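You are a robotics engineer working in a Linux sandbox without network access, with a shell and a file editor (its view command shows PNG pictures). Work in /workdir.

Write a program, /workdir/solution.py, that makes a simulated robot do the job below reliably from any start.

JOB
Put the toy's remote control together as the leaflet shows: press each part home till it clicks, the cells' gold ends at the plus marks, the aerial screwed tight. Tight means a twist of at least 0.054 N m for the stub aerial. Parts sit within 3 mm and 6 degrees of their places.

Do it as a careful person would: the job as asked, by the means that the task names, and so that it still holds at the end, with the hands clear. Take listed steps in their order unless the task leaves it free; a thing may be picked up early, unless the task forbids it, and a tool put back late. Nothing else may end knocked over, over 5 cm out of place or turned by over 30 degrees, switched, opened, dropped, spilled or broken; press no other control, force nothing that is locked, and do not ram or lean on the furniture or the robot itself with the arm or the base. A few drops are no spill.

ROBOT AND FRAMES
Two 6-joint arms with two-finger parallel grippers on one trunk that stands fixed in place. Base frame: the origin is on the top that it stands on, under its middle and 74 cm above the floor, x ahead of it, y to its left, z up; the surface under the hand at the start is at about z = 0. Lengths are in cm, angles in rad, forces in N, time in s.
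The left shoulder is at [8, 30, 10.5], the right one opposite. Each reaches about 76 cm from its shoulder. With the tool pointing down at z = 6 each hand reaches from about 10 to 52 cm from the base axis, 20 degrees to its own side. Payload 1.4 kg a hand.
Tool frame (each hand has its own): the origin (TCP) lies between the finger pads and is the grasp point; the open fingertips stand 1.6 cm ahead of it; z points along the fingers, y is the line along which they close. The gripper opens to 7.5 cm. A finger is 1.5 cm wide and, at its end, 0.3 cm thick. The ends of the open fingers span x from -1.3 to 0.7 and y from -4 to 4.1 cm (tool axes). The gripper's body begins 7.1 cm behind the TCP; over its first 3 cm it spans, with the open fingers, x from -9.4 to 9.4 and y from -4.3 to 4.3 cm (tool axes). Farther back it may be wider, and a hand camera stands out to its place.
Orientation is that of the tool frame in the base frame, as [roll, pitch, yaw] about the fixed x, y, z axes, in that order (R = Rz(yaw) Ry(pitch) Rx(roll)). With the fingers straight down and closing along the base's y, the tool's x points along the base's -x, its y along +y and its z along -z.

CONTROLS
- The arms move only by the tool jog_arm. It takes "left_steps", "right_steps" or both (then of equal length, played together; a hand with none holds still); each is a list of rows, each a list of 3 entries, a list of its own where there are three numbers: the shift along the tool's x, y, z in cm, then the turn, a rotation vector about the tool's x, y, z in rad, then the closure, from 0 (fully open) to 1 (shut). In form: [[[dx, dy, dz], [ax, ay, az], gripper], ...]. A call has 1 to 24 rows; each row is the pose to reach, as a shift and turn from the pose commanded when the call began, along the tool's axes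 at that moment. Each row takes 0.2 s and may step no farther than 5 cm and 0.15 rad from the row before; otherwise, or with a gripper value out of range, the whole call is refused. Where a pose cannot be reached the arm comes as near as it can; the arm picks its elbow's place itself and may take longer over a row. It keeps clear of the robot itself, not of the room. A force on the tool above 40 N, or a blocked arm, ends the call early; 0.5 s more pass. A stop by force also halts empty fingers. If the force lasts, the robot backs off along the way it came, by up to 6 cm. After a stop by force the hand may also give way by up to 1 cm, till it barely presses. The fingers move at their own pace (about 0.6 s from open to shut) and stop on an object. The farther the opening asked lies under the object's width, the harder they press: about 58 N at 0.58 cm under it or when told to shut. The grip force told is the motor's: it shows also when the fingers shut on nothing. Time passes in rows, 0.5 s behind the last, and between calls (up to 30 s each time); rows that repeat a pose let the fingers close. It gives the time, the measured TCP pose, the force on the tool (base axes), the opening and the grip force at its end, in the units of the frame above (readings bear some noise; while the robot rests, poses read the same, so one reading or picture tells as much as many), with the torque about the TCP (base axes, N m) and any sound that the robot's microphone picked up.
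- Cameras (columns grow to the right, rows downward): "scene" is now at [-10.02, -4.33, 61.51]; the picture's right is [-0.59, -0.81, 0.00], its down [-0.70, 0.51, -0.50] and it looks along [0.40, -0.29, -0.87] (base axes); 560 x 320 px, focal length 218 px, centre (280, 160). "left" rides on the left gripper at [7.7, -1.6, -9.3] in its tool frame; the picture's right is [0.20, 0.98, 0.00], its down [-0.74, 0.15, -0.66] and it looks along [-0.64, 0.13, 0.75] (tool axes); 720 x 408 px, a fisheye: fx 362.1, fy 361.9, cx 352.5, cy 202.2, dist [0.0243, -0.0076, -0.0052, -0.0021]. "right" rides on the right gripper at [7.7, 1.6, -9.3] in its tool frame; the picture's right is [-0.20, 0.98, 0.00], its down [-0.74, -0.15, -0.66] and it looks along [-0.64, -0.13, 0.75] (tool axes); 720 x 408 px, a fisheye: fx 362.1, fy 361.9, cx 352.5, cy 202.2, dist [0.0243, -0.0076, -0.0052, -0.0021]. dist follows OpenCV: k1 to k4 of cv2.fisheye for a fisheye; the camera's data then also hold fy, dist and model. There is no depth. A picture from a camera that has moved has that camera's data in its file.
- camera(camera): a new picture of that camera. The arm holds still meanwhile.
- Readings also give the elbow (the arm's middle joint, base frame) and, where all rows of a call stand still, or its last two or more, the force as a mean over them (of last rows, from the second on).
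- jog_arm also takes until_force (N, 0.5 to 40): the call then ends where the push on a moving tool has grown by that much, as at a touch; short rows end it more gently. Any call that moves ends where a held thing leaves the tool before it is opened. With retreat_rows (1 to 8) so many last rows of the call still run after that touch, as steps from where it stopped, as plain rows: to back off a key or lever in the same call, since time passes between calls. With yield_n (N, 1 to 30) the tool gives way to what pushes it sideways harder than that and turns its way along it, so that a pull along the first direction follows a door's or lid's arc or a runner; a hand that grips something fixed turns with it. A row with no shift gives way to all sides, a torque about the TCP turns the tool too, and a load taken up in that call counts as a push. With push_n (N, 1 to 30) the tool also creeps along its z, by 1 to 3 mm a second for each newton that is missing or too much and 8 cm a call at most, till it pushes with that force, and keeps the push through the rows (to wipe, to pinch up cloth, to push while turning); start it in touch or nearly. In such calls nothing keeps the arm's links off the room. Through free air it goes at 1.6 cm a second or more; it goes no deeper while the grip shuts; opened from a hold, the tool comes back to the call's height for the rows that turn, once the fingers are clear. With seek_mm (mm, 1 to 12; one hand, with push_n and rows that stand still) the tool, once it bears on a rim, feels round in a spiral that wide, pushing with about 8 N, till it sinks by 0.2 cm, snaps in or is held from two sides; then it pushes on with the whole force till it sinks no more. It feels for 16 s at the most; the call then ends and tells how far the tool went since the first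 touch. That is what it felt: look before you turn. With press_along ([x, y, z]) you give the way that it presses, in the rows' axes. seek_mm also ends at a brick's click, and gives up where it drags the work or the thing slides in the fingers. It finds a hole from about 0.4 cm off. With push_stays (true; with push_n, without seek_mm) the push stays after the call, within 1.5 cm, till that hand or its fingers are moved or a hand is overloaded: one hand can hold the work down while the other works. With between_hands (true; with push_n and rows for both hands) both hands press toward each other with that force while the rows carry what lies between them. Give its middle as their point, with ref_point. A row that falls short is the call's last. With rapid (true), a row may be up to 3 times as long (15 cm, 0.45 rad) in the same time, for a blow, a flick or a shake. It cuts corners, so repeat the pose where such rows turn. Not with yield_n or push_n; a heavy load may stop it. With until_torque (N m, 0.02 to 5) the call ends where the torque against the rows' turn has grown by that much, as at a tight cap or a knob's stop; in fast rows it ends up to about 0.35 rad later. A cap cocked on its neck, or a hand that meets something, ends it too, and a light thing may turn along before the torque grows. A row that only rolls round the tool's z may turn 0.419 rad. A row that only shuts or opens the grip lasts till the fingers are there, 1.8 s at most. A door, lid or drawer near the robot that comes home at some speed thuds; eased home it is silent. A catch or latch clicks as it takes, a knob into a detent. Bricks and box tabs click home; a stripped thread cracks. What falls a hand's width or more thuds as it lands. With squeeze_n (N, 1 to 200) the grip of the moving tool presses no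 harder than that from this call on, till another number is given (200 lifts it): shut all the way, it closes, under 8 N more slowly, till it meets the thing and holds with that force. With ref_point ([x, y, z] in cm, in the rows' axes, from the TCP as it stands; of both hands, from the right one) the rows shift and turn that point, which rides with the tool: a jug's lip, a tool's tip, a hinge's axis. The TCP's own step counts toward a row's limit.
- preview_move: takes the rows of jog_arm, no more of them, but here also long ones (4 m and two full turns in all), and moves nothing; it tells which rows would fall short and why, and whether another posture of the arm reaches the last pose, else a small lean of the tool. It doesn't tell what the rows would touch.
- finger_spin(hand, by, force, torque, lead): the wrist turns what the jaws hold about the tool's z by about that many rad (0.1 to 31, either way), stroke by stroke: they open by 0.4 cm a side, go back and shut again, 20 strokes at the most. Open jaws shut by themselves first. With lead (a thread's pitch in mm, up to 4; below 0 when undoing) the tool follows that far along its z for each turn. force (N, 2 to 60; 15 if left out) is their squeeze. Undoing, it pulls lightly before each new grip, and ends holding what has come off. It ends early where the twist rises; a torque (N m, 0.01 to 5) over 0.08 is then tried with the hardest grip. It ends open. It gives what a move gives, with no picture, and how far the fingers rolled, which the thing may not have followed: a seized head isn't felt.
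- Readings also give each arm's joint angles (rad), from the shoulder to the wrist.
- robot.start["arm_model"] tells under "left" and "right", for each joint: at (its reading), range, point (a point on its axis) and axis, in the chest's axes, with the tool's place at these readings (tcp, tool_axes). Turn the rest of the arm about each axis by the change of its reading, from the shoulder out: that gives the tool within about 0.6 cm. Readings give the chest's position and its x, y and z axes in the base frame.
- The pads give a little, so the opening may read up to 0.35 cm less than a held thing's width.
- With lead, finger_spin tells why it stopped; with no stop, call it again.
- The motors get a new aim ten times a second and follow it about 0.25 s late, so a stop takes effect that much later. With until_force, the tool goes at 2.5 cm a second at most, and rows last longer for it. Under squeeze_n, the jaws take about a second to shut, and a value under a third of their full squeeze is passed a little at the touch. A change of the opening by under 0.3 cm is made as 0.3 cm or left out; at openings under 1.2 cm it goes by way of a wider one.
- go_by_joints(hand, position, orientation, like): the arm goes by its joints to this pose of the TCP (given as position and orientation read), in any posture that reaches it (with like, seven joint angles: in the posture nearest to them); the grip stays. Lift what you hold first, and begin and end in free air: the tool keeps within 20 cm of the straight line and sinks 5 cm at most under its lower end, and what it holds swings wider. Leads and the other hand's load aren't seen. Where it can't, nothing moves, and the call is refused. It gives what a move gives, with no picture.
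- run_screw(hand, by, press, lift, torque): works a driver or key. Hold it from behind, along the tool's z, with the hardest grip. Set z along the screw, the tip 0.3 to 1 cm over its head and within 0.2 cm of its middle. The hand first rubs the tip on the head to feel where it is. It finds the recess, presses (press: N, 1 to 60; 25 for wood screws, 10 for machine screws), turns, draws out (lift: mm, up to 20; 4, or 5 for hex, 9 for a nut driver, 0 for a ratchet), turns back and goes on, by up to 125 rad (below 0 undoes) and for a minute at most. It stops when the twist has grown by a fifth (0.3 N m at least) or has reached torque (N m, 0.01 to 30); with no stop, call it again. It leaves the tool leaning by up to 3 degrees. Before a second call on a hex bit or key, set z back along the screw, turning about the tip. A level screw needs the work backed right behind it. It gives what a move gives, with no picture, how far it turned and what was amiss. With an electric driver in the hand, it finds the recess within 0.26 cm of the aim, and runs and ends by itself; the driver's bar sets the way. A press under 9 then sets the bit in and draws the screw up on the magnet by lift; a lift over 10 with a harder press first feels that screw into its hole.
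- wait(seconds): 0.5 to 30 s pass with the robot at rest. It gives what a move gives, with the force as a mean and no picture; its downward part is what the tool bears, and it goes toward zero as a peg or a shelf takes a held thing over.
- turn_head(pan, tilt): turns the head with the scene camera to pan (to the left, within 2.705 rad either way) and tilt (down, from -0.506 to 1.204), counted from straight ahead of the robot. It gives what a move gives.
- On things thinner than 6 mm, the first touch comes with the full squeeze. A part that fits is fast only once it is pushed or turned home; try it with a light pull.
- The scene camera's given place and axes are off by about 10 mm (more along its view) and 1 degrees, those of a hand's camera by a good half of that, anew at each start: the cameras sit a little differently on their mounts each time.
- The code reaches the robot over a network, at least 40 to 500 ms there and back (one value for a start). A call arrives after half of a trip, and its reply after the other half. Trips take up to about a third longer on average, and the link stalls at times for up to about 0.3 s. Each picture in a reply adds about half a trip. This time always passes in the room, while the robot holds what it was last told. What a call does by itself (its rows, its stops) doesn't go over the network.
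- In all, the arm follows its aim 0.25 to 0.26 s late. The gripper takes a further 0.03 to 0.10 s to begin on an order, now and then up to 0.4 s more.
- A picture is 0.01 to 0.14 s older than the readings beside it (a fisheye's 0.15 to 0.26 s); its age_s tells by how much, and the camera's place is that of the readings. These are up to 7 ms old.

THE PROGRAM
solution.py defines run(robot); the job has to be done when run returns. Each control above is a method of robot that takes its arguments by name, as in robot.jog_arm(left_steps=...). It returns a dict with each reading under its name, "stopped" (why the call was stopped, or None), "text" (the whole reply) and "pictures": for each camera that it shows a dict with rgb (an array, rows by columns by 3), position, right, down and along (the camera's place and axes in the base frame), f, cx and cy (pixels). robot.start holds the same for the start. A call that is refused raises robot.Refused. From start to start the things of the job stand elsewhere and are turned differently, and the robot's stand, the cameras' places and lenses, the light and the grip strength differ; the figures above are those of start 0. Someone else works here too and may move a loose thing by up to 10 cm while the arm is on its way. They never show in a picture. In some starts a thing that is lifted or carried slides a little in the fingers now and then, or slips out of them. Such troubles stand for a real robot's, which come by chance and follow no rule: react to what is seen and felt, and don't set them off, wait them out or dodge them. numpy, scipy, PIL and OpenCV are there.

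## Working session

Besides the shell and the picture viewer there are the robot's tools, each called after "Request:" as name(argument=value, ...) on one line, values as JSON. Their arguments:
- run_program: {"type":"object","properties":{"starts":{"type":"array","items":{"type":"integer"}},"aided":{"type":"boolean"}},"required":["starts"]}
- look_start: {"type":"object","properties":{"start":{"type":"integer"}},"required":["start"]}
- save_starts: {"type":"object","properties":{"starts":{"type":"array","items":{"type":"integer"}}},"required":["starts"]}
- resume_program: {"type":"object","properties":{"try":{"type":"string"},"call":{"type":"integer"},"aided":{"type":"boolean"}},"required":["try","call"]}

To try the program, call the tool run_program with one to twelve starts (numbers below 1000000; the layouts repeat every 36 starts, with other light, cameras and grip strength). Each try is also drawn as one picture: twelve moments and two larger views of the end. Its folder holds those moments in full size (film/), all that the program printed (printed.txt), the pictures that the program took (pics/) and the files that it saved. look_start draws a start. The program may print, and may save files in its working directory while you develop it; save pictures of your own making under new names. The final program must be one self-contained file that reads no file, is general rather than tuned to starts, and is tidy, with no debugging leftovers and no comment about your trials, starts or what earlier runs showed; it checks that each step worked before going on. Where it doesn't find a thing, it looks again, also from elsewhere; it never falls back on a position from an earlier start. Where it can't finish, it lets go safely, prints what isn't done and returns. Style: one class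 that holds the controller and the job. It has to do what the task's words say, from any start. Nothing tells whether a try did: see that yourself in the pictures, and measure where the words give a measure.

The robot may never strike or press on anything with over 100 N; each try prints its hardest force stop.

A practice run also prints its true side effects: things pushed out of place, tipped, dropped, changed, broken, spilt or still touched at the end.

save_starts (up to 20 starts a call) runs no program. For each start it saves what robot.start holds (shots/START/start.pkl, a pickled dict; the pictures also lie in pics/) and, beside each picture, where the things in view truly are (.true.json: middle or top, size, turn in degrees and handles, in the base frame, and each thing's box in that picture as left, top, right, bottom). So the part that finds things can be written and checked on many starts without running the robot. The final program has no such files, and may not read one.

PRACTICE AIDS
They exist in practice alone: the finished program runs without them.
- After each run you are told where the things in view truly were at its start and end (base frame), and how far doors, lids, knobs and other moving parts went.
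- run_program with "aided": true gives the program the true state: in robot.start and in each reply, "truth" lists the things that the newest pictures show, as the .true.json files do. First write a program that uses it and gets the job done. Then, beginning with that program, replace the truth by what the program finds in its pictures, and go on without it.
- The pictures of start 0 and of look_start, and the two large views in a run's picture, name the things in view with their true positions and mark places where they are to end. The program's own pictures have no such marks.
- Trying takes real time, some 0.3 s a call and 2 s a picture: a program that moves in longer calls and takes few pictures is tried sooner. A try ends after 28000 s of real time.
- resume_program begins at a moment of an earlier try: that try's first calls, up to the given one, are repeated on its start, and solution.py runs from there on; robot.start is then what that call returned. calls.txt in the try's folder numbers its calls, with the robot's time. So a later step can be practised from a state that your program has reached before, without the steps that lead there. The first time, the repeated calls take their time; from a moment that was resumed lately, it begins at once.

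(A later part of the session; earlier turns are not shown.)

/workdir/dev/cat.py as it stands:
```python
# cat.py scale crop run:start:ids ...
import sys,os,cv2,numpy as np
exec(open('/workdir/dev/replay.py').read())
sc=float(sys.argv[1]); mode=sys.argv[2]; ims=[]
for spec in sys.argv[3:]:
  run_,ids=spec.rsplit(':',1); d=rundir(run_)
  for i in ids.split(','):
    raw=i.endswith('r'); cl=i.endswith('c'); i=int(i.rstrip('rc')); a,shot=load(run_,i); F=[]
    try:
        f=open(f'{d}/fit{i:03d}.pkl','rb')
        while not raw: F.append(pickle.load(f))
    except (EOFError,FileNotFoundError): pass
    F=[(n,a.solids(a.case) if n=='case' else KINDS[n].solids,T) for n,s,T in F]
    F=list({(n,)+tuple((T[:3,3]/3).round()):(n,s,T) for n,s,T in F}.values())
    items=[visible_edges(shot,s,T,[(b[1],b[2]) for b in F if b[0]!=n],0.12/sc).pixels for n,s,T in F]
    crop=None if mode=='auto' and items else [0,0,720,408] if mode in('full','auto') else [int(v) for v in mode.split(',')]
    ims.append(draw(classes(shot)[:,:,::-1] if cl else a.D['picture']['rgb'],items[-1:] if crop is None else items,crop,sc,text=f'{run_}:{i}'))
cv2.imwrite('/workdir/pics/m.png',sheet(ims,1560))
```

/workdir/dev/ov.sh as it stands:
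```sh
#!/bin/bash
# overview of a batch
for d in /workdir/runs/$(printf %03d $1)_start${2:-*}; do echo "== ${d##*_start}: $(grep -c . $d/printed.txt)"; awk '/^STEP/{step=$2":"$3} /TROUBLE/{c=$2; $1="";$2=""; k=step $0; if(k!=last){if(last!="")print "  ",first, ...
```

Request:
run_program(starts=[168,169,170,171,172,173,174,175,176,177,178,179], aided=true)

```text
start 168: the program ran to its end; ended at 1568 s after 896 calls; force stops 0; side effects: none; picture: runs/060_start168/film.png
truly, at the start (base frame, cm): remote control case middle [23.4, -31.8, 1.7], turned -154.0 degrees; horn button middle [28.3, -68.8, 0.9], turned 158.0 degrees; battery cell middle [30.8, -8.2, 0.7], turned 165.0 degrees; battery cell middle [13.3, -10.9, 1.3], turned 86.0 degrees; circuit board middle [20.8, -9.3, 2.0], turned -89.0 degrees; lever switch middle [20.1, -22.5, 1.0], turned 66.0 degrees; lever switch middle [40.1, -52.1, 1.0], turned 59.0 degrees; radio module middle [18.8, -66.2, 0.5], turned 73.0 degrees; face cover middle [16.2, -45.4, 0.7], turned -147.0 degrees; lever knob middle [37.8, -28.1, 0.6], turned 172.0 degrees; lever knob middle [27.0, -17.7, 0.6], turned 38.0 degrees; stub aerial middle [14.7, -16.2, 4.2], turned -89.0 degrees; battery cover middle [37.8, -17.6, 0.6], turned -101.0 degrees; remote control leaflet middle [60.1, -28.0, 13.3], turned -86.0 degrees; core pin holder middle [31.0, 51.5, 1.0], turned -90.0 degrees; parts rest middle [17.6, -10.4, 0.8], turned -89.0 degrees
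truly, at the end (base frame, cm): remote control case middle [22.8, 3.6, 1.7], turned 126.0 degrees; horn button middle [21.9, 2.9, 2.2], turned 75.0 degrees; battery cell middle [22.7, 7.0, 1.4], turned 125.0 degrees; battery cell middle [26.0, 2.5, 1.4], turned 128.0 degrees; lever switch middle [19.5, 6.2, 2.7], turned 127.0 degrees; lever switch middle [24.3, -0.4, 2.7], turned 127.0 degrees; face cover middle [21.9, 2.9, 1.9], turned 126.0 degrees; lever knob middle [24.3, -0.4, 3.9], turned -14.0 degrees; lever knob middle [19.5, 6.2, 3.9], turned 132.0 degrees; stub aerial middle [17.8, 8.4, 6.3], turned 42.0 degrees; battery cover middle [24.4, 4.7, 1.8], turned -54.0 degrees; parts rest middle [17.4, -10.6, 0.8], turned -88.0 degrees

start 169: the program ran to its end; ended at 1438 s after 977 calls; force stops 0; side effects: none; picture: runs/060_start169/film.png
truly, at the start (base frame, cm): remote control case middle [32.3, 6.2, 1.7], turned -4.0 degrees; horn button middle [37.1, -27.5, 0.9], turned -15.0 degrees; battery cell middle [16.2, 31.4, 0.7], turned -97.0 degrees; battery cell middle [23.2, 28.0, 0.7], turned -129.0 degrees; circuit board middle [39.9, 28.1, 2.0], turned -86.0 degrees; lever switch middle [26.0, -36.6, 1.0], turned 26.0 degrees; lever switch middle [45.4, -3.3, 1.0], turned -114.0 degrees; radio module middle [16.6, -20.1, 0.5], turned 58.0 degrees; face cover middle [17.8, -0.4, 0.7], turned -85.0 degrees; lever knob middle [37.9, -17.6, 0.6], turned 11.0 degrees; stub aerial middle [34.2, 21.0, 4.2], turned -86.0 degrees; battery cover middle [39.4, -9.2, 0.6], turned -175.0 degrees; parts rest middle [36.8, 26.9, 0.8], turned -86.0 degrees; remote control leaflet middle [60.9, -6.9, 13.3], turned -89.0 degrees
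truly, at the end (base frame, cm): remote control case middle [31.9, 7.6, 1.7], turned -47.0 degrees; horn button middle [32.7, 8.3, 2.2], turned 31.0 degrees; battery cell middle [28.6, 8.3, 1.4], turned -46.0 degrees; lever switch middle [29.9, 11.3, 2.7], turned 132.0 degrees; lever switch middle [35.5, 5.3, 2.7], turned -48.0 degrees; face cover middle [32.8, 8.4, 1.9], turned -47.0 degrees; lever knob middle [35.5, 5.3, 3.9], turned -123.0 degrees; lever knob middle [30.0, 11.4, 3.9], turned 94.0 degrees; stub aerial middle [37.4, 3.4, 6.3], turned -128.0 degrees; battery cover middle [30.5, 6.3, 1.8], turned -47.0 degrees; parts rest middle [36.8, 26.9, 0.8], turned -86.0 degrees; remote control leaflet middle [60.9, -6.9, 13.3], turned -89.0 degrees; core pin holder middle [31.0, 76.5, 1.0], turned -90.0 degrees

start 170: the program ran to its end; ended at 169 s after 80 calls; force stops 0; side effects: none; picture: runs/060_start170/film.png
truly, at the start (base frame, cm): remote control case middle [17.0, -45.0, 1.7], turned 96.0 degrees; horn button middle [30.5, -26.3, 0.9], turned 165.0 degrees; battery cell middle [27.6, -3.8, 1.3], turned -28.0 degrees; battery cell middle [10.6, 0.3, 0.7], turned 114.0 degrees; circuit board middle [37.0, -2.6, 2.0], turned -95.0 degrees; lever switch middle [13.3, -21.9, 1.0], turned -88.0 degrees; lever switch middle [43.2, -36.4, 1.0], turned 113.0 degrees; radio module middle [37.4, -35.7, 0.5], turned -3.0 degrees; face cover middle [25.6, -65.0, 0.7], turned -97.0 degrees; lever knob middle [27.5, -19.1, 0.6], turned 7.0 degrees; stub aerial middle [30.3, -8.8, 4.2], turned -95.0 degrees; battery cover middle [23.1, -23.3, 0.6], turned 91.0 degrees; remote control leaflet middle [61.1, -22.7, 13.3], turned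 -89.0 degrees; core pin holder middle [31.0, 51.5, 1.0], turned -90.0 degrees; parts rest middle [33.7, -3.3, 0.8], turned -95.0 degrees; mould leaflet middle [52.4, 72.0, 13.3], turned -90.0 degrees
truly, at the end (base frame, cm): horn button middle [30.5, -26.3, 0.9], turned 165.0 degrees; battery cell middle [27.6, -3.8, 1.3], turned -28.0 degrees; battery cell middle [10.6, 0.3, 0.7], turned 114.0 degrees; circuit board middle [37.0, -2.6, 2.0], turned -95.0 degrees; lever switch middle [13.3, -21.9, 1.0], turned -88.0 degrees; lever switch middle [43.2, -36.4, 1.0], turned 113.0 degrees; radio module middle [37.4, -35.7, 0.5], turned -3.0 degrees; lever knob middle [27.5, -19.1, 0.6], turned 7.0 degrees; stub aerial middle [30.3, -8.8, 4.2], turned -95.0 degrees; battery cover middle [23.1, -23.3, 0.6], turned 91.0 degrees; parts rest middle [33.7, -3.3, 0.8], turned -95.0 degrees; core pin holder middle [31.0, 51.5, 1.0], turned -90.0 degrees; remote control leaflet middle [61.1, -22.7, 13.3], turned -89.0 degrees
CRASH

start 171: the program ran to its end; ended at 1591 s after 1076 calls; force stops 0; side effects: none; picture: runs/060_start171/film.png
truly, at the start (base frame, cm): remote control case middle [14.6, -8.0, 1.7], turned -157.0 degrees; horn button middle [26.0, -13.7, 0.9], turned 99.0 degrees; battery cell middle [10.5, 17.9, 0.7], turned 33.0 degrees; battery cell middle [21.8, 30.2, 0.7], turned 51.0 degrees; circuit board middle [29.2, 12.7, 2.0], turned -91.0 degrees; lever switch middle [27.3, 0.4, 1.0], turned 164.0 degrees; lever switch middle [18.9, -34.6, 1.0], turned -163.0 degrees; radio module middle [13.5, -20.3, 0.5], turned 125.0 degrees; face cover middle [15.8, -45.3, 0.7], turned -133.0 degrees; lever knob middle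 [31.6, -14.2, 0.6], turned 55.0 degrees; lever knob middle [23.6, -29.7, 0.6], turned -165.0 degrees; stub aerial middle [22.8, 6.1, 4.2], turned -91.0 degrees; battery cover middle [26.9, -22.0, 0.6], turned -159.0 degrees; parts rest middle [26.0, 11.8, 0.8], turned -91.0 degrees; remote control leaflet middle [56.1, -0.4, 13.3], turned -90.0 degrees; core pin holder middle [26.0, 66.5, 1.0], turned -90.0 degrees
truly, at the end (base frame, cm): remote control case middle [15.5, -7.2, 1.7], turned 20.0 degrees; horn button middle [15.1, -6.1, 2.2], turned 94.0 degrees; battery cell middle [13.5, -9.9, 1.4], turned 21.0 degrees; lever switch middle [19.0, -4.7, 2.7], turned 19.0 degrees; lever switch middle [11.2, -7.5, 2.7], turned -160.0 degrees; face cover middle [15.1, -6.1, 1.9], turned 20.0 degrees; lever knob middle [19.0, -4.7, 3.9], turned 93.0 degrees; lever knob middle [11.2, -7.5, 3.9], turned -154.0 degrees; stub aerial middle [21.5, -3.8, 6.3], turned 32.0 degrees; battery cover middle [16.1, -9.0, 1.8], turned -160.0 degrees; parts rest middle [26.0, 11.8, 0.8], turned -91.0 degrees; remote control leaflet middle [56.1, -0.4, 13.3], turned -90.0 degrees; core pin holder middle [26.0, 66.5, 1.0], turned -90.0 degrees

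start 172: the program ran to its end; ended at 1511 s after 1029 calls; force stops 0; side effects: none; picture: runs/060_start172/film.png
truly, at the start (base frame, cm): remote control case middle [34.7, -6.7, 1.7], turned 130.0 degrees; horn button middle [49.9, -26.0, 0.9], turned -87.0 degrees; battery cell middle [11.3, -4.7, 0.7], turned 10.0 degrees; battery cell middle [5.2, 16.5, 0.7], turned -12.0 degrees; circuit board middle [19.1, 14.4, 2.0], turned -42.0 degrees; lever switch middle [42.9, -22.8, 1.0], turned -119.0 degrees; lever switch middle [33.2, 5.0, 1.0], turned 168.0 degrees; radio module middle [13.8, -22.4, 0.5], turned -106.0 degrees; face cover middle [35.9, -47.4, 0.7], turned 75.0 degrees; lever knob middle [24.0, -15.9, 0.6], turned 163.0 degrees; lever knob middle [30.2, -13.0, 0.6], turned 127.0 degrees; stub aerial middle [20.0, 5.2, 4.2], turned -42.0 degrees; battery cover middle [51.3, -20.1, 0.6], turned -38.0 degrees; parts rest middle [17.7, 11.4, 0.8], turned -42.0 degrees; remote control leaflet middle [53.4, 13.0, 13.3], turned -44.0 degrees
truly, at the end (base frame, cm): remote control case middle [25.8, -5.5, 1.7], turned 24.0 degrees; horn button middle [25.4, -4.5, 2.2], turned 20.0 degrees; lever switch middle [21.6, -6.1, 2.7], turned -65.0 degrees; face cover middle [25.3, -4.4, 1.9], turned 24.0 degrees; lever knob middle [29.1, -2.8, 3.9], turned 175.0 degrees; lever knob middle [21.6, -6.2, 3.9], turned 147.0 degrees; stub aerial middle [31.5, -1.6, 6.3], turned 49.0 degrees; battery cover middle [26.6, -7.3, 1.8], turned 24.0 degrees; parts rest middle [17.7, 11.4, 0.8], turned -42.0 degrees; remote control leaflet middle [53.2, 12.7, 13.3], turned -44.0 degrees

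start 173: the program ran to its end; ended at 1983 s after 1168 calls; force stops 0; side effects: none; picture: runs/060_start173/film.png
truly, at the start (base frame, cm): remote control case middle [19.2, 9.8, 1.7], turned 63.0 degrees; horn button middle [20.7, -5.9, 0.9], turned -117.0 degrees; battery cell middle [38.4, 37.0, 0.7], turned 93.0 degrees; circuit board middle [31.8, 30.7, 2.0], turned -92.0 degrees; lever switch middle [41.4, -6.2, 1.0], turned -21.0 degrees; lever switch middle [32.1, -5.0, 1.0], turned 92.0 degrees; radio module middle [36.1, -14.4, 0.5], turned -131.0 degrees; face cover middle [30.1, -26.8, 0.7], turned -175.0 degrees; lever knob middle [31.1, 16.9, 0.6], turned 87.0 degrees; lever knob middle [37.7, -33.9, 0.6], turned -93.0 degrees; stub aerial middle [25.3, 24.2, 4.2], turned -92.0 degrees; battery cover middle [35.1, 7.8, 0.6], turned 48.0 degrees; parts rest middle [28.6, 29.9, 0.8], turned -92.0 degrees; remote control leaflet middle [59.0, 7.4, 13.3], turned -93.0 degrees
truly, at the end (base frame, cm): remote control case middle [23.1, 15.0, 1.7], turned -57.0 degrees; horn button middle [24.1, 15.6, 2.2], turned 132.0 degrees; battery cell middle [23.0, 11.6, 1.4], turned -57.0 degrees; battery cell middle [20.0, 16.3, 1.4], turned -56.0 degrees; lever switch middle [21.8, 19.1, 2.7], turned -58.0 degrees; lever switch middle [26.3, 12.2, 2.7], turned -58.0 degrees; face cover middle [24.1, 15.7, 1.9], turned -57.0 degrees; lever knob middle [26.3, 12.2, 3.9], turned 46.0 degrees; lever knob middle [21.8, 19.1, 3.9], turned 115.0 degrees; stub aerial middle [27.8, 10.0, 6.3], turned -27.0 degrees; battery cover middle [21.5, 14.0, 1.8], turned 123.0 degrees; parts rest middle [28.7, 29.9, 0.8], turned -92.0 degrees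; remote control leaflet middle [59.0, 7.4, 13.3], turned -93.0 degrees

start 174: the program ran to its end; ended at 1653 s after 1137 calls; force stops 0; side effects: none; picture: runs/060_start174/film.png
truly, at the start (base frame, cm): remote control case middle [31.0, -11.2, 1.7], turned -96.0 degrees; horn button middle [28.7, -26.6, 0.9], turned -50.0 degrees; battery cell middle [9.4, 13.1, 1.1], turned 27.0 degrees; battery cell middle [35.3, 19.8, 0.7], turned -150.0 degrees; circuit board middle [20.9, 10.5, 2.0], turned -79.0 degrees; lever switch middle [17.8, -14.0, 1.0], turned 175.0 degrees; radio module middle [28.9, -36.7, 0.5], turned 19.0 degrees; face cover middle [36.1, -28.9, 0.7], turned 87.0 degrees; stub aerial middle [16.1, 2.7, 4.2], turned -79.0 degrees; battery cover middle [44.9, -28.2, 0.6], turned -93.0 degrees; remote control leaflet middle [60.0, -21.2, 13.3], turned -86.0 degrees; parts rest middle [18.0, 9.0, 0.8], turned -79.0 degrees; core pin holder middle [31.0, 61.5, 1.0], turned -90.0 degrees
truly, at the end (base frame, cm): remote control case middle [25.9, -3.6, 1.7], turned 11.0 degrees; horn button middle [25.7, -2.5, 2.2], turned -17.0 degrees; lever switch middle [21.7, -3.3, 2.7], turned 11.0 degrees; lever switch middle [29.7, -1.6, 2.7], turned 13.0 degrees; face cover middle [25.7, -2.4, 1.9], turned 12.0 degrees; lever knob middle [21.7, -3.3, 3.9], turned -87.0 degrees; lever knob middle [29.7, -1.6, 3.9], turned 28.0 degrees; stub aerial middle [32.3, -1.1, 6.3], turned 138.0 degrees; battery cover middle [26.3, -5.5, 1.8], turned -168.0 degrees; parts rest middle [18.0, 9.0, 0.8], turned -79.0 degrees; remote control leaflet middle [60.0, -21.2, 13.3], turned -86.0 degrees

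start 175: the program ran to its end; ended at 1663 s after 1009 calls; force stops 0; side effects: none; picture: runs/060_start175/film.png
truly, at the start (base frame, cm): remote control case middle [28.4, -24.7, 1.7], turned 68.0 degrees; horn button middle [44.1, -26.6, 0.9], turned -120.0 degrees; battery cell middle [36.1, -1.1, 1.3], turned -1.0 degrees; battery cell middle [34.5, 13.9, 0.7], turned -155.0 degrees; circuit board middle [41.3, 2.9, 2.0], turned -86.0 degrees; lever switch middle [39.7, -22.9, 1.0], turned -75.0 degrees; lever switch middle [38.7, -35.5, 1.0], turned -6.0 degrees; radio module middle [25.3, -45.6, 0.5], turned -41.0 degrees; face cover middle [13.6, -16.3, 0.7], turned -67.0 degrees; lever knob middle [18.6, -49.1, 0.6], turned 134.0 degrees; stub aerial middle [35.6, -4.2, 4.2], turned -86.0 degrees; battery cover middle [35.5, -57.7, 0.6], turned -175.0 degrees; remote control leaflet middle [61.0, -20.9, 13.3], turned -89.0 degrees; core pin holder middle [31.0, 51.5, 1.0], turned -90.0 degrees; parts rest middle [38.2, 1.7, 0.8], turned -86.0 degrees; mould leaflet middle [52.4, 72.0, 13.3], turned -90.0 degrees
truly, at the end (base frame, cm): remote control case middle [21.4, 0.7, 1.7], turned 82.0 degrees; horn button middle [20.2, 0.9, 2.2], turned -150.0 degrees; lever switch middle [20.8, 4.9, 2.7], turned 172.0 degrees; lever switch middle [19.6, -3.2, 2.7], turned 172.0 degrees; face cover middle [20.2, 0.8, 1.9], turned 82.0 degrees; lever knob middle [19.7, -3.2, 3.9], turned 23.0 degrees; lever knob middle [20.8, 4.9, 3.9], turned 178.0 degrees; stub aerial middle [21.2, 7.6, 6.3], turned -27.0 degrees; battery cover middle [23.3, 0.4, 1.8], turned -98.0 degrees; parts rest middle [38.2, 1.7, 0.8], turned -87.0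 degrees; remote control leaflet middle [61.0, -20.9, 13.3], turned -89.0 degrees

start 176: the program ran to its end; ended at 1640 s after 970 calls; force stops 0; side effects: none; picture: runs/060_start176/film.png
truly, at the start (base frame, cm): remote control case middle [22.9, -12.8, 1.7], turned 106.0 degrees; horn button middle [25.2, -24.8, 0.9], turned 128.0 degrees; battery cell middle [6.4, 7.4, 0.7], turned -58.0 degrees; battery cell middle [31.1, 21.3, 0.7], turned 132.0 degrees; circuit board middle [36.8, 6.4, 2.0], turned -105.0 degrees; lever switch middle [13.5, 0.6, 1.0], turned 11.0 degrees; lever switch middle [37.5, -11.3, 1.0], turned -139.0 degrees; radio module middle [19.0, -36.6, 0.5], turned -130.0 degrees; face cover middle [35.9, -50.7, 0.7], turned 167.0 degrees; lever knob middle [13.4, -45.3, 0.6], turned -69.0 degrees; lever knob middle [33.6, -24.3, 0.6], turned -83.0 degrees; stub aerial middle [29.1, 1.4, 4.2], turned -105.0 degrees; battery cover middle [44.8, -21.0, 0.6], turned -113.0 degrees; parts rest middle [33.4, 6.3, 0.8], turned -105.0 degrees; remote control leaflet middle [61.2, -5.4, 13.3], turned -87.0 degrees; core pin holder middle [31.0, 61.5, 1.0], turned -90.0 degrees
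truly, at the end (base frame, cm): remote control case middle [16.4, -5.3, 1.7], turned 23.0 degrees; horn button middle [15.9, -4.2, 2.2], turned 144.0 degrees; lever switch middle [19.7, -2.6, 2.7], turned -66.0 degrees; lever switch middle [12.2, -5.9, 2.7], turned -157.0 degrees; face cover middle [15.9, -4.2, 1.9], turned 23.0 degrees; lever knob middle [12.1, -5.9, 3.9], turned -56.0 degrees; lever knob middle [19.7, -2.6, 3.9], turned -35.0 degrees; stub aerial middle [22.1, -1.5, 6.3], turned -137.0 degrees; battery cover middle [17.1, -7.1, 1.8], turned -157.0 degrees; parts rest middle [33.5, 6.3, 0.8], turned -105.0 degrees; remote control leaflet middle [61.2, -5.4, 13.3], turned -87.0 degrees

start 177: the program ran to its end; ended at 1578 s after 968 calls; force stops 0; side effects: none; picture: runs/060_start177/film.png
truly, at the start (base frame, cm): remote control case middle [35.6, -0.8, 1.7], turned 19.0 degrees; battery cell middle [12.7, 18.9, 0.7], turned -160.0 degrees; battery cell middle [30.2, 19.2, 1.3], turned -14.0 degrees; circuit board middle [37.6, 22.7, 2.0], turned -82.0 degrees; lever switch middle [9.5, -44.6, 1.0], turned 71.0 degrees; lever switch middle [23.5, 2.8, 1.0], turned -164.0 degrees; radio module middle [42.2, -11.0, 0.5], turned 95.0 degrees; face cover middle [30.2, -38.9, 0.7], turned -82.0 degrees; lever knob middle [29.7, -9.4, 0.6], turned -51.0 degrees; stub aerial middle [32.4, 15.1, 4.2], turned -82.0 degrees; battery cover middle [40.1, -21.4, 0.6], turned -156.0 degrees; parts rest middle [34.6, 21.3, 0.8], turned -82.0 degrees; remote control leaflet middle [60.0, -10.1, 13.3], turned -92.0 degrees; core pin holder middle [31.0, 71.5, 1.0], turned -90.0 degrees
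truly, at the end (base frame, cm): remote control case middle [17.1, -0.2, 1.7], turned -105.0 degrees; horn button middle [18.2, -0.5, 2.2], turned -112.0 degrees; battery cell middle [14.5, -2.4, 1.4], turned -106.0 degrees; battery cell middle [16.0, 3.0, 1.3], turned -105.0 degrees; lever switch middle [19.3, 3.5, 2.7], turned 166.0 degrees; face cover middle [18.3, -0.5, 1.9], turned -105.0 degrees; lever knob middle [17.1, -4.4, 3.9], turned 147.0 degrees; lever knob middle [19.3, 3.5, 3.9], turned -66.0 degrees; stub aerial middle [16.5, -7.1, 6.3], turned -73.0 degrees; battery cover middle [15.3, 0.3, 1.8], turned -105.0 degrees; parts rest middle [34.6, 21.3, 0.8], turned -82.0 degrees

start 178: the program ran to its end; ended at 7518 s after 1901 calls; force stops 0; side effects: none; picture: runs/060_start178/film.png
truly, at the start (base frame, cm): remote control case middle [30.2, 1.7, 1.7], turned 171.0 degrees; battery cell middle [-2.8, 21.5, 0.7], turned -81.0 degrees; battery cell middle [21.5, 31.0, 0.7], turned 63.0 degrees; circuit board middle [26.1, 19.2, 2.0], turned -73.0 degrees; lever switch middle [4.0, -12.1, 1.0], turned 107.0 degrees; lever switch middle [16.3, -7.3, 1.0], turned -147.0 degrees; radio module middle [11.2, -9.9, 0.5], turned 139.0 degrees; face cover middle [18.8, -28.6, 0.7], turned 79.0 degrees; lever knob middle [36.4, 13.0, 0.6], turned -38.0 degrees; stub aerial middle [22.1, 10.9, 4.2], turned -73.0 degrees; battery cover middle [7.6, 10.6, 0.6], turned 84.0 degrees; parts rest middle [23.3, 17.4, 0.8], turned -73.0 degrees; remote control leaflet middle [52.9, 2.5, 13.3], turned -94.0 degrees
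truly, at the end (base frame, cm): remote control case middle [20.7, -0.7, 1.7], turned -29.0 degrees; horn button middle [21.3, 0.3, 2.2], turned 14.0 degrees; battery cell middle [-2.8, 21.5, 0.7], turned -81.0 degrees; battery cell middle [21.5, 31.0, 0.7], turned 63.0 degrees; lever switch middle [17.7, 2.3, 2.7], turned 151.0 degrees; lever switch middle [24.8, -1.7, 2.7], turned -30.0 degrees; face cover middle [21.3, 0.3, 1.9], turned -29.0 degrees; lever knob middle [16.8, 2.8, 3.3], turned -175.0 degrees; lever knob middle [24.8, -1.7, 3.9], turned -46.0 degrees; stub aerial middle [22.1, 10.9, 4.2], turned -73.0 degrees; battery cover middle [7.6, 10.6, 0.6], turned 84.0 degrees; remote control leaflet middle [52.9, 2.5, 13.3], turned -94.0 degrees; parts rest middle [23.3, 17.4, 0.8], turned -73.0 degrees
ENOUGH

start 179: the program ran to its end; ended at 1419 s after 957 calls; force stops 0; side effects: none; picture: runs/060_start179/film.png
truly, at the start (base frame, cm): remote control case middle [29.2, 10.7, 1.7], turned -26.0 degrees; battery cell middle [38.2, 30.8, 0.7], turned -154.0 degrees; battery cell middle [34.3, 42.3, 0.7], turned 133.0 degrees; circuit board middle [32.7, 30.0, 2.0], turned -90.0 degrees; lever switch middle [16.3, 3.4, 1.0], turned -141.0 degrees; lever switch middle [41.0, 0.0, 1.0], turned 100.0 degrees; radio module middle [35.7, -25.7, 0.5], turned -84.0 degrees; face cover middle [24.3, -15.2, 0.7], turned -54.0 degrees; lever knob middle [36.9, -15.2, 0.6], turned -15.0 degrees; stub aerial middle [26.5, 23.2, 4.2], turned -90.0 degrees; battery cover middle [43.0, 14.8, 0.6], turned -106.0 degrees; parts rest middle [29.5, 29.0, 0.8], turned -90.0 degrees; remote control leaflet middle [60.3, 12.3, 13.3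], turned -95.0 degrees
truly, at the end (base frame, cm): remote control case middle [29.8, 11.3, 1.7], turned -30.0 degrees; horn button middle [30.4, 12.2, 2.2], turned -45.0 degrees; lever switch middle [26.8, 14.3, 2.7], turned 60.0 degrees; face cover middle [30.4, 12.3, 1.9], turned -30.0 degrees; lever knob middle [26.8, 14.3, 3.9], turned 78.0 degrees; lever knob middle [33.9, 10.2, 3.9], turned -26.0 degrees; stub aerial middle [36.3, 8.9, 6.3], turned -104.0 degrees; battery cover middle [28.8, 9.6, 1.8], turned 150.0 degrees; parts rest middle [29.5, 28.9, 0.8], turned -90.0 degrees; remote control leaflet middle [60.3, 12.3, 13.3], turned -95.0 degrees; core pin holder middle [31.0, 81.5, 1.0], turned -90.0 degrees
```

```bash
cd /workdir; dev/ov.sh 60 2>&1 | cut -c1-170 | head -70; tail -22 runs/060_start170/log.txt | cut -c1-200
```

```text
== 168: 0
== 169: 0
   c297 9:module  the module is not where it was x1
== 170: 1
   SLIP case [20.56, -0.74, 6.06, 0.52, 2.2, -98.92] since grip 13.9
TypeError: 'NoneType' object is not subscriptable
   c64 4:settle_case  the case has slipped out x1
== 171: 0
== 172: 0
   c188 7:switch  the lying switch is not where it was x1
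   c895 15:cell  a pose is out of reach x1
== 173: 0
   SLIP case [18.87, 10.19, 4.86, -0.29, -1.27, 62.88] since grip 2.4
   LANDED [([19.1, 10.3, 1.7], [0.0, 3.4], 63.0, 0)]
   c99 4:settle_case  the case has slipped out x1
   SLIP board [31.53, 30.84, 5.67, -1.24, 0.23, -93.71] since grip 1.5
   LANDED [([31.6, 30.6, 2.0], [1.5, 2.6], -94.0, 0)]
   c146 5:board  the board has slipped out x1
   c908 13:aerial  the aerial is not tight x1
== 174: 0
== 175: 0
   SLIP cell [30.81, 10.71, 5.56, -6.27, -3.02, 170.42] since grip 3.4
   LANDED [([32.4, 12.2, 0.7], [-0.1, 1.5], -176.0, 10)]
   c841 14:cell  the cell has slipped out x1
== 176: 0
== 177: 0
== 178: 1
   c360 10:face  the face cover has been moved x1
   c525 12:knob  the knob does not sit home x2
   c802 12:knob  the knob is lost x1
   c1062 12:knob  the lying knob is not where it was x1
   c1266 12:knob  the knob is lost x2
   c1765 12:knob  the knob has been moved x1
== 179: 0
   c132 6:switch  the switch has been moved x1
    ~~~~~~~~~~~~~~~^^^^^^^^^^
  File "solution.py", line 2344, in attempt
    return step(*arguments)
  File "solution.py", line 2159, in settle_case
    self.find(self.case)
    ~~~~~~~~~^^^^^^^^^^^
  File "solution.py", line 2102, in find
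    if (thing.pose is not None or self.search_table([thing])) and self.inspect(thing):
                                  ~~~~~~~~~~~~~~~~~^^^^^^^^^
  File "solution.py", line 2064, in search_table
    shot = self.snap(arm)
  File "solution.py", line 2423, in snap
    shot = super().snap(arm); shot.n = self.calls
  File "solution.py", line 1162, in snap
    picture = self.call("camera", camera=arm.hand)["pictures"][arm.hand]
              ~~~~~~~~~^^^^^^^^^^^^^^^^^^^^^^^^^^^
  File "solution.py", line 2414, in call
    c = [t for t in self.truth if TN.get(t['name'], '#').endswith(upright(self.dropped.name)) and np.linalg.norm(self.dropped.pose[:2, 3] - t['centre'][:2]) < 12]
                                                                                                                 ~~~~~~~~~~~~~~~~~^^^^^^^
TypeError: 'NoneType' object is not subscriptable

END 80
```

```bash
cd /workdir; grep -n "" runs/060_start170/log.txt | sed -n '/STEP 4/,/Traceback/p' | grep -v bias | cut -c1-170 | head -30; echo; awk '/STEP 12/{f=1} f' runs/060_start178/log.txt | grep -v "bias" | cut -c1-150 | head -130 | grep -v " loc .* case\|held" | head -80
```

```text
47:STEP 4 settle_case CHECKPOINT 43
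48: loc 45 r case q0.85 s0.80 n1363 [17.17, -44.93, 0.15, 0.33, 0.49, 96.51] e0.2 0.2s
49:   station c45 ((12.874727282688584), (0.0), ([18.,  0.]), (1.5707963267948966))
50:   plan c45 ('case', 'right', (0.0), (0.0), None)
51: loc 48 r case q0.86 s0.80 n1448 [17.13, -44.86, 0.2, 0.33, 0.32, 96.56] e0.2 0.2s
52: loc 51 r case q0.87 s0.79 n1618 [17.19, -44.87, 0.18, 0.34, 0.52, 96.75] e0.2 0.2s
53:   touch c53 -0.17 0.04 0.03 -179.78 0.05 -0.07 F 0.5 -1.1 4.3 o 7.49
54:   floor c53 -0.014845303967877532
55: loc 51 r case q0.87 s0.79 n1618 [17.19, -44.87, 0.17, 0.39, 0.54, 96.75] e0.2 0.1s
56:   grip c59 6.12 51.3 [-0.1, 0.7, -1.1]
57:   hold c59 [0.05, 0.03, -0.06] [0.2, -0.1, 0.1]
58:   !! c61 stopped in row 1 (right hand): the held thing left the tool; the commanded pose is now the measured one ['stopped in row 1 (right hand): the held thing left 
59:   TROUBLE c64 the case has slipped out
60:   SLIP case [20.56, -0.74, 6.06, 0.52, 2.2, -98.92] since grip 13.9
61:      at jog:1024 < jog:2484 < play:1034 < go:1108 < travel:1132 < set_down:1717 < settle_case:2170
62: loc 68 r case None 1.2s
63: loc 70 r case None 1.1s
64: loc 73 l case None 1.1s
65: loc 76 r case None 1.0s
66: loc 78 r case None 1.1s
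67:Traceback (most recent call last):

STEP 12 knob CHECKPOINT 450
 loc 453 r knob q0.94 s0.74 n116 [6.7, -17.42, 0.06, 0.3, -0.15, -13.58] e0.2 0.2s
   plan c453 ('knob', 'right', (1.4660285445443049), (0.0), None)
   !! c455 None ['every row is in reach']
 loc 458 r knob q0.93 s0.76 n132 [6.73, -17.37, -0.01, 0.85, -0.57, -14.17] e0.1 0.2s
 loc 461 r knob q0.88 s0.66 n144 [6.69, -17.35, 0.05, 0.66, -0.16, -14.68] e0.1 0.2s
   touch c464 -2.44 -21.8 0.16 -179.55 -21.76 -73.04 F 0.8 0.6 3.4 o 3.12
   floor c464 0.2784567951625454
 loc 461 r knob q0.88 s0.66 n146 [6.66, -17.39, 0.32, 0.73, -0.43, 4.83] e0.2 0.0s
   grip c469 1.35 54.4 [0.0, -1.5, -0.9]
   hold c469 [-0.03, 0.11, -0.09] [0.0, 0.0, 0.0]
   miss c472 [-0.08, 0.09, 0.17] [0.8, 0.2, 0.8]
   miss c475 [0.3, 0.4, -2.14] [-7.2, -0.2, -0.4]
   miss c477 [-0.11, 0.19, 0.12] [-1.3, -0.6, -0.6]
   miss c479 [0.13, -0.02, 0.11] [0.1, 0.3, 0.2]
   miss c481 [-0.09, -0.04, -0.21] [0.3, -0.2, 0.1]
   touch c484 -4.09 1.18 1.9 -0.04 -0.08 -89.91 F 0.9 -0.6 3.7 o 1.35
   miss c485 [0.02, -0.04, -1.26] [-0.3, 0.4, 0.2]
   TAP c485 -4.14 1.13 2.0 -0.29 0.35 -89.76 F 0.9 -0.6 3.7 o 1.35
      truth [([-4.92, 1.32, 4.6], [3.9, 5.3], -145, 7), ([4.1, 1.1, 3.9], [3.3, 4.5], -18, 0)]
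   press c486 -4.09 1.09 1.85 -0.23 0.46 -89.73 F -0.1 -0.2 10.2 o 1.35
   press c487 -4.19 1.14 2.01 -0.8 0.75 -89.82 F 0.5 -0.1 2.7 o 1.35
   press c488 -3.64 0.67 0.56 0.82 -1.01 -89.92 F -0.7 0.3 10.5 o 1.35
   press c489 -3.66 0.63 0.49 1.05 -1.24 -89.81 F 0.2 -0.5 14.4 o 1.35
   press c490 -3.57 0.61 0.4 1.16 -1.13 -89.61 F -0.5 0.3 18.9 o 1.35
   press c491 -3.51 0.52 0.27 1.27 -1.41 -89.77 F -1.5 0.9 23.2 o 1.35
   press c492 -3.57 0.31 0.0 1.42 -2.3 -89.62 F 0.2 1.6 24.6 o 1.35
   press c493 -3.79 0.29 0.79 -0.19 -2.14 -89.83 F 1.3 0.5 -0.5 o 1.35
   miss c494 [0.5, -0.25, -2.52] [-0.1, -2.0, -0.7]
   TAP c494 -4.35 0.65 0.74 -0.05 -2.03 -90.66 F 1.3 0.5 -0.5 o 1.35
      truth [([-5.11, 0.86, 3.4], [2.7, 4.0], -145, 4), ([4.05, 1.18, 3.9], [3.3, 4.5], -17, 0)]
   touch c496 -4.3 1.38 2.34 -0.5 1.01 -89.77 F 0.4 0.1 5.1 o 1.35
   miss c497 [-0.19, -0.09, -0.94] [-1.4, 1.0, 0.3]
   TAP c497 -4.19 1.34 2.32 -1.36 1.01 -89.73 F 0.4 0.1 5.1 o 1.35
      truth [([-4.88, 1.45, 4.6], [4.0, 5.3], -145, 3), ([4.05, 1.18, 3.9], [3.3, 4.5], -17, 0)]
   press c498 -4.05 1.33 2.15 -1.02 1.07 -89.85 F -0.1 -0.9 11.2 o 1.35
   press c499 -4.28 1.38 2.3 -1.53 1.35 -89.83 F -0.8 0.2 1.3 o 1.35
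   press c500 -3.76 0.99 0.8 0.22 -0.35 -89.99 F 0.4 0.5 9.6 o 1.35
   press c501 -3.73 0.94 0.71 0.33 -0.25 -89.78 F -1.1 1.1 15.0 o 1.35
   press c502 -3.7 0.93 0.64 0.44 -0.41 -89.86 F -0.1 1.0 19.1 o 1.35
   press c503 -3.82 0.85 0.56 0.61 -0.64 -89.69 F -1.0 0.0 23.5 o 1.35
   press c504 -3.69 0.58 0.15 0.59 -1.31 -89.76 F -1.5 1.0 27.0 o 1.35
   press c505 -3.85 0.62 1.08 -0.78 -0.99 -89.87 F -0.2 -0.3 0.1 o 1.35
   tips c516 [0.02, 0.07, -0.83] [0.2, 0.3, -0.0]
   touch c517 -4.24 1.06 4.01 -179.66 -0.26 0.04 F -0.4 0.5 5.6 o 0.0
   press c518 -4.26 1.01 3.92 -179.82 -0.08 -0.07 F -1.1 0.1 12.7 o 0.0
   press c519 -4.26 1.0 3.87 -179.71 -0.08 -0.07 F -0.9 -0.6 14.5 o 0.0
   press c520 -4.37 0.97 3.82 -180.0 -0.08 0.1 F -0.4 -0.5 18.8 o 0.0
   press c521 -4.39 0.94 3.75 -179.82 -0.02 0.16 F -1.0 -1.1 23.4 o 0.0
   press c522 -4.28 0.7 3.28 179.07 -0.34 0.04 F -1.0 -1.5 26.7 o 0.0
   press c523 -4.21 1.04 4.0 -179.66 -0.66 -0.06 F -0.5 0.0 2.8 o 0.0
   TROUBLE c525 the knob does not sit home
      at fasten:2265 < fit_part:2307
   tips c536 [-0.11, -0.03, -0.87] [-0.3, 0.3, -0.1]
   touch c537 -3.77 1.13 3.94 179.74 -0.19 -179.76 F 0.4 -0.2 2.6 o 0.0
   press c538 -3.72 1.22 3.87 179.69 -0.19 -179.76 F 0.4 -0.3 9.3 o 0.0
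   press c539 -3.8 1.18 3.96 -179.97 -0.25 -179.76 F 0.0 0.9 0.6 o 0.0
   TROUBLE c541 the knob does not sit home
      at fasten:2265 < fit_part:2307
 loc 549 l knob q0.66 s0.56 n66 [16.84, 2.17, 2.68, 25.46, -13.79, -137.94] e0.4 3.2s
 loc 551 l knob q0.51 s0.65 n35 [16.47, -0.69, 0.43, -12.92, -22.09, -20.72] e3.3 WRONG 3.3s
 loc 554 r knob None 3.2s
 loc 557 l knob None 3.7s
 loc 559 l knob None 3.7s
 loc 562 r rest q0.95 s0.86 n221 [22.66, 16.93, 0.52, 0.11, 0.59, -73.37] e0.8 0.2s
 loc 566 l rest q0.97 s0.80 n263 [23.31, 17.94, -0.18, -0.96, -0.66, -73.15] e0.5 0.2s
 loc 566 l battery cover None 0.1s
 loc 568 r battery cover None 0.1s
 loc 570 l rest q0.98 s0.85 n207 [23.31, 17.6, -0.15, -0.21, 0.09, -73.46] e0.2 0.2s
 loc 570 l battery cover q0.96 s0.87 n181 [7.49, 10.89, -0.02, -0.42, -0.12, 83.34] e0.3 0.2s
 loc 577 l battery cover q0.95 s0.86 n140 [7.41, 10.81, -0.02, -0.17, 0.19, 83.27] e0.3 0.2s
 loc 580 l battery cover q0.94 s0.85 n120 [7.59, 10.79, 0.03, -0.4, 0.11, 83.49] e0.2 0.2s
 loc 582 l rest q0.98 s0.88 n239 [23.29, 17.61, -0.16, -0.26, 0.18, -73.09] e0.2 0.2s
 loc 582 l battery cover q0.90 s0.81 n82 [7.58, 10.86, 0.05, -0.39, -0.1, 83.79] e0.3 0.2s
 loc 587 l rest q0.97 s0.87 n218 [23.33, 17.88, -0.08, -0.33, -0.06, -72.83] e0.5 0.2s
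 loc 587 l battery cover q0.96 s0.84 n171 [7.55, 10.67, -0.01, 0.03, 0.39, 83.98] e0.1 0.2s
 loc 590 l rest None 0.1s
 loc 590 l battery cover q0.78 s0.66 n178 [7.57, 10.53, -0.01, 0.09, -0.11, 83.48] e0.1 0.2s
```

```bash
cd /workdir; export OMP_NUM_THREADS=1; awk '/grip c469/{f=1} f' runs/060_start178/log.txt | grep -v "bias" | cut -c1-170 | head -26; python dev/cat.py 1 200,0,560,300 60:178:472,475,477,481,485,494,461,549
```

```text
   grip c469 1.35 54.4 [0.0, -1.5, -0.9]
   hold c469 [-0.03, 0.11, -0.09] [0.0, 0.0, 0.0]
 loc 472 r case q0.77 s0.45 n588 [19.8, 0.22, 0.12, -0.29, 1.07, -30.75] e0.3 0.3s
 held 472 knob () q0.72 s0.47 n82 d [-0.09, -0.0, 0.01] [-0.1, 0.1, -0.2] open 1.35
 held 472 knob (True,) q0.67 s0.65 n71 d [-1.08, -0.13, 1.52] [0.0, 11.1, 0.1] open 1.35
   miss c472 [-0.08, 0.09, 0.17] [0.8, 0.2, 0.8]
 loc 475 r case q0.78 s0.52 n564 [19.89, 0.36, 0.15, -0.12, 1.11, -30.68] e0.2 0.1s
 held 475 knob () q0.56 s0.40 n79 d [0.0, -0.0, -0.0] [0.2, 0.3, 0.1] open 1.35
 held 475 knob (True,) q0.67 s0.68 n67 d [-1.2, -0.14, 1.7] [0.2, 7.4, 0.3] open 1.35
   miss c475 [0.3, 0.4, -2.14] [-7.2, -0.2, -0.4]
 loc 477 r case q0.74 s0.48 n671 [19.8, 0.38, 0.13, -0.06, 0.8, -30.55] e0.3 0.3s
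 held 477 knob () q0.87 s0.72 n67 d [-0.01, -0.0, 0.02] [0.1, 0.2, 0.1] open 1.35
   miss c477 [-0.11, 0.19, 0.12] [-1.3, -0.6, -0.6]
 loc 479 r case q0.74 s0.48 n642 [19.82, 0.37, 0.11, -0.28, 0.79, -30.41] e0.3 0.3s
 held 479 knob () q0.81 s0.72 n64 d [0.0, 0.01, -0.0] [-0.1, 0.1, -0.0] open 1.35
   miss c479 [0.13, -0.02, 0.11] [0.1, 0.3, 0.2]
 loc 481 r case q0.76 s0.46 n661 [19.82, 0.4, 0.13, 0.05, 1.11, -30.58] e0.3 0.3s
 held 481 knob () q0.86 s0.71 n65 d [0.01, -0.01, 0.0] [0.1, 0.2, 0.1] open 1.35
   miss c481 [-0.09, -0.04, -0.21] [0.3, -0.2, 0.1]
   touch c484 -4.09 1.18 1.9 -0.04 -0.08 -89.91 F 0.9 -0.6 3.7 o 1.35
 loc 485 r case q0.77 s0.47 n688 [19.89, 0.41, 0.07, -0.11, 0.77, -30.61] e0.3 0.3s
 held 485 knob () q0.84 s0.82 n58 d [0.01, 0.01, -0.01] [-0.2, -0.1, -0.2] open 1.35
   miss c485 [0.02, -0.04, -1.26] [-0.3, 0.4, 0.2]
   TAP c485 -4.14 1.13 2.0 -0.29 0.35 -89.76 F 0.9 -0.6 3.7 o 1.35
      truth [([-4.92, 1.32, 4.6], [3.9, 5.3], -145, 7), ([4.1, 1.1, 3.9], [3.3, 4.5], -18, 0)]
   press c486 -4.09 1.09 1.85 -0.23 0.46 -89.73 F -0.1 -0.2 10.2 o 1.35
```

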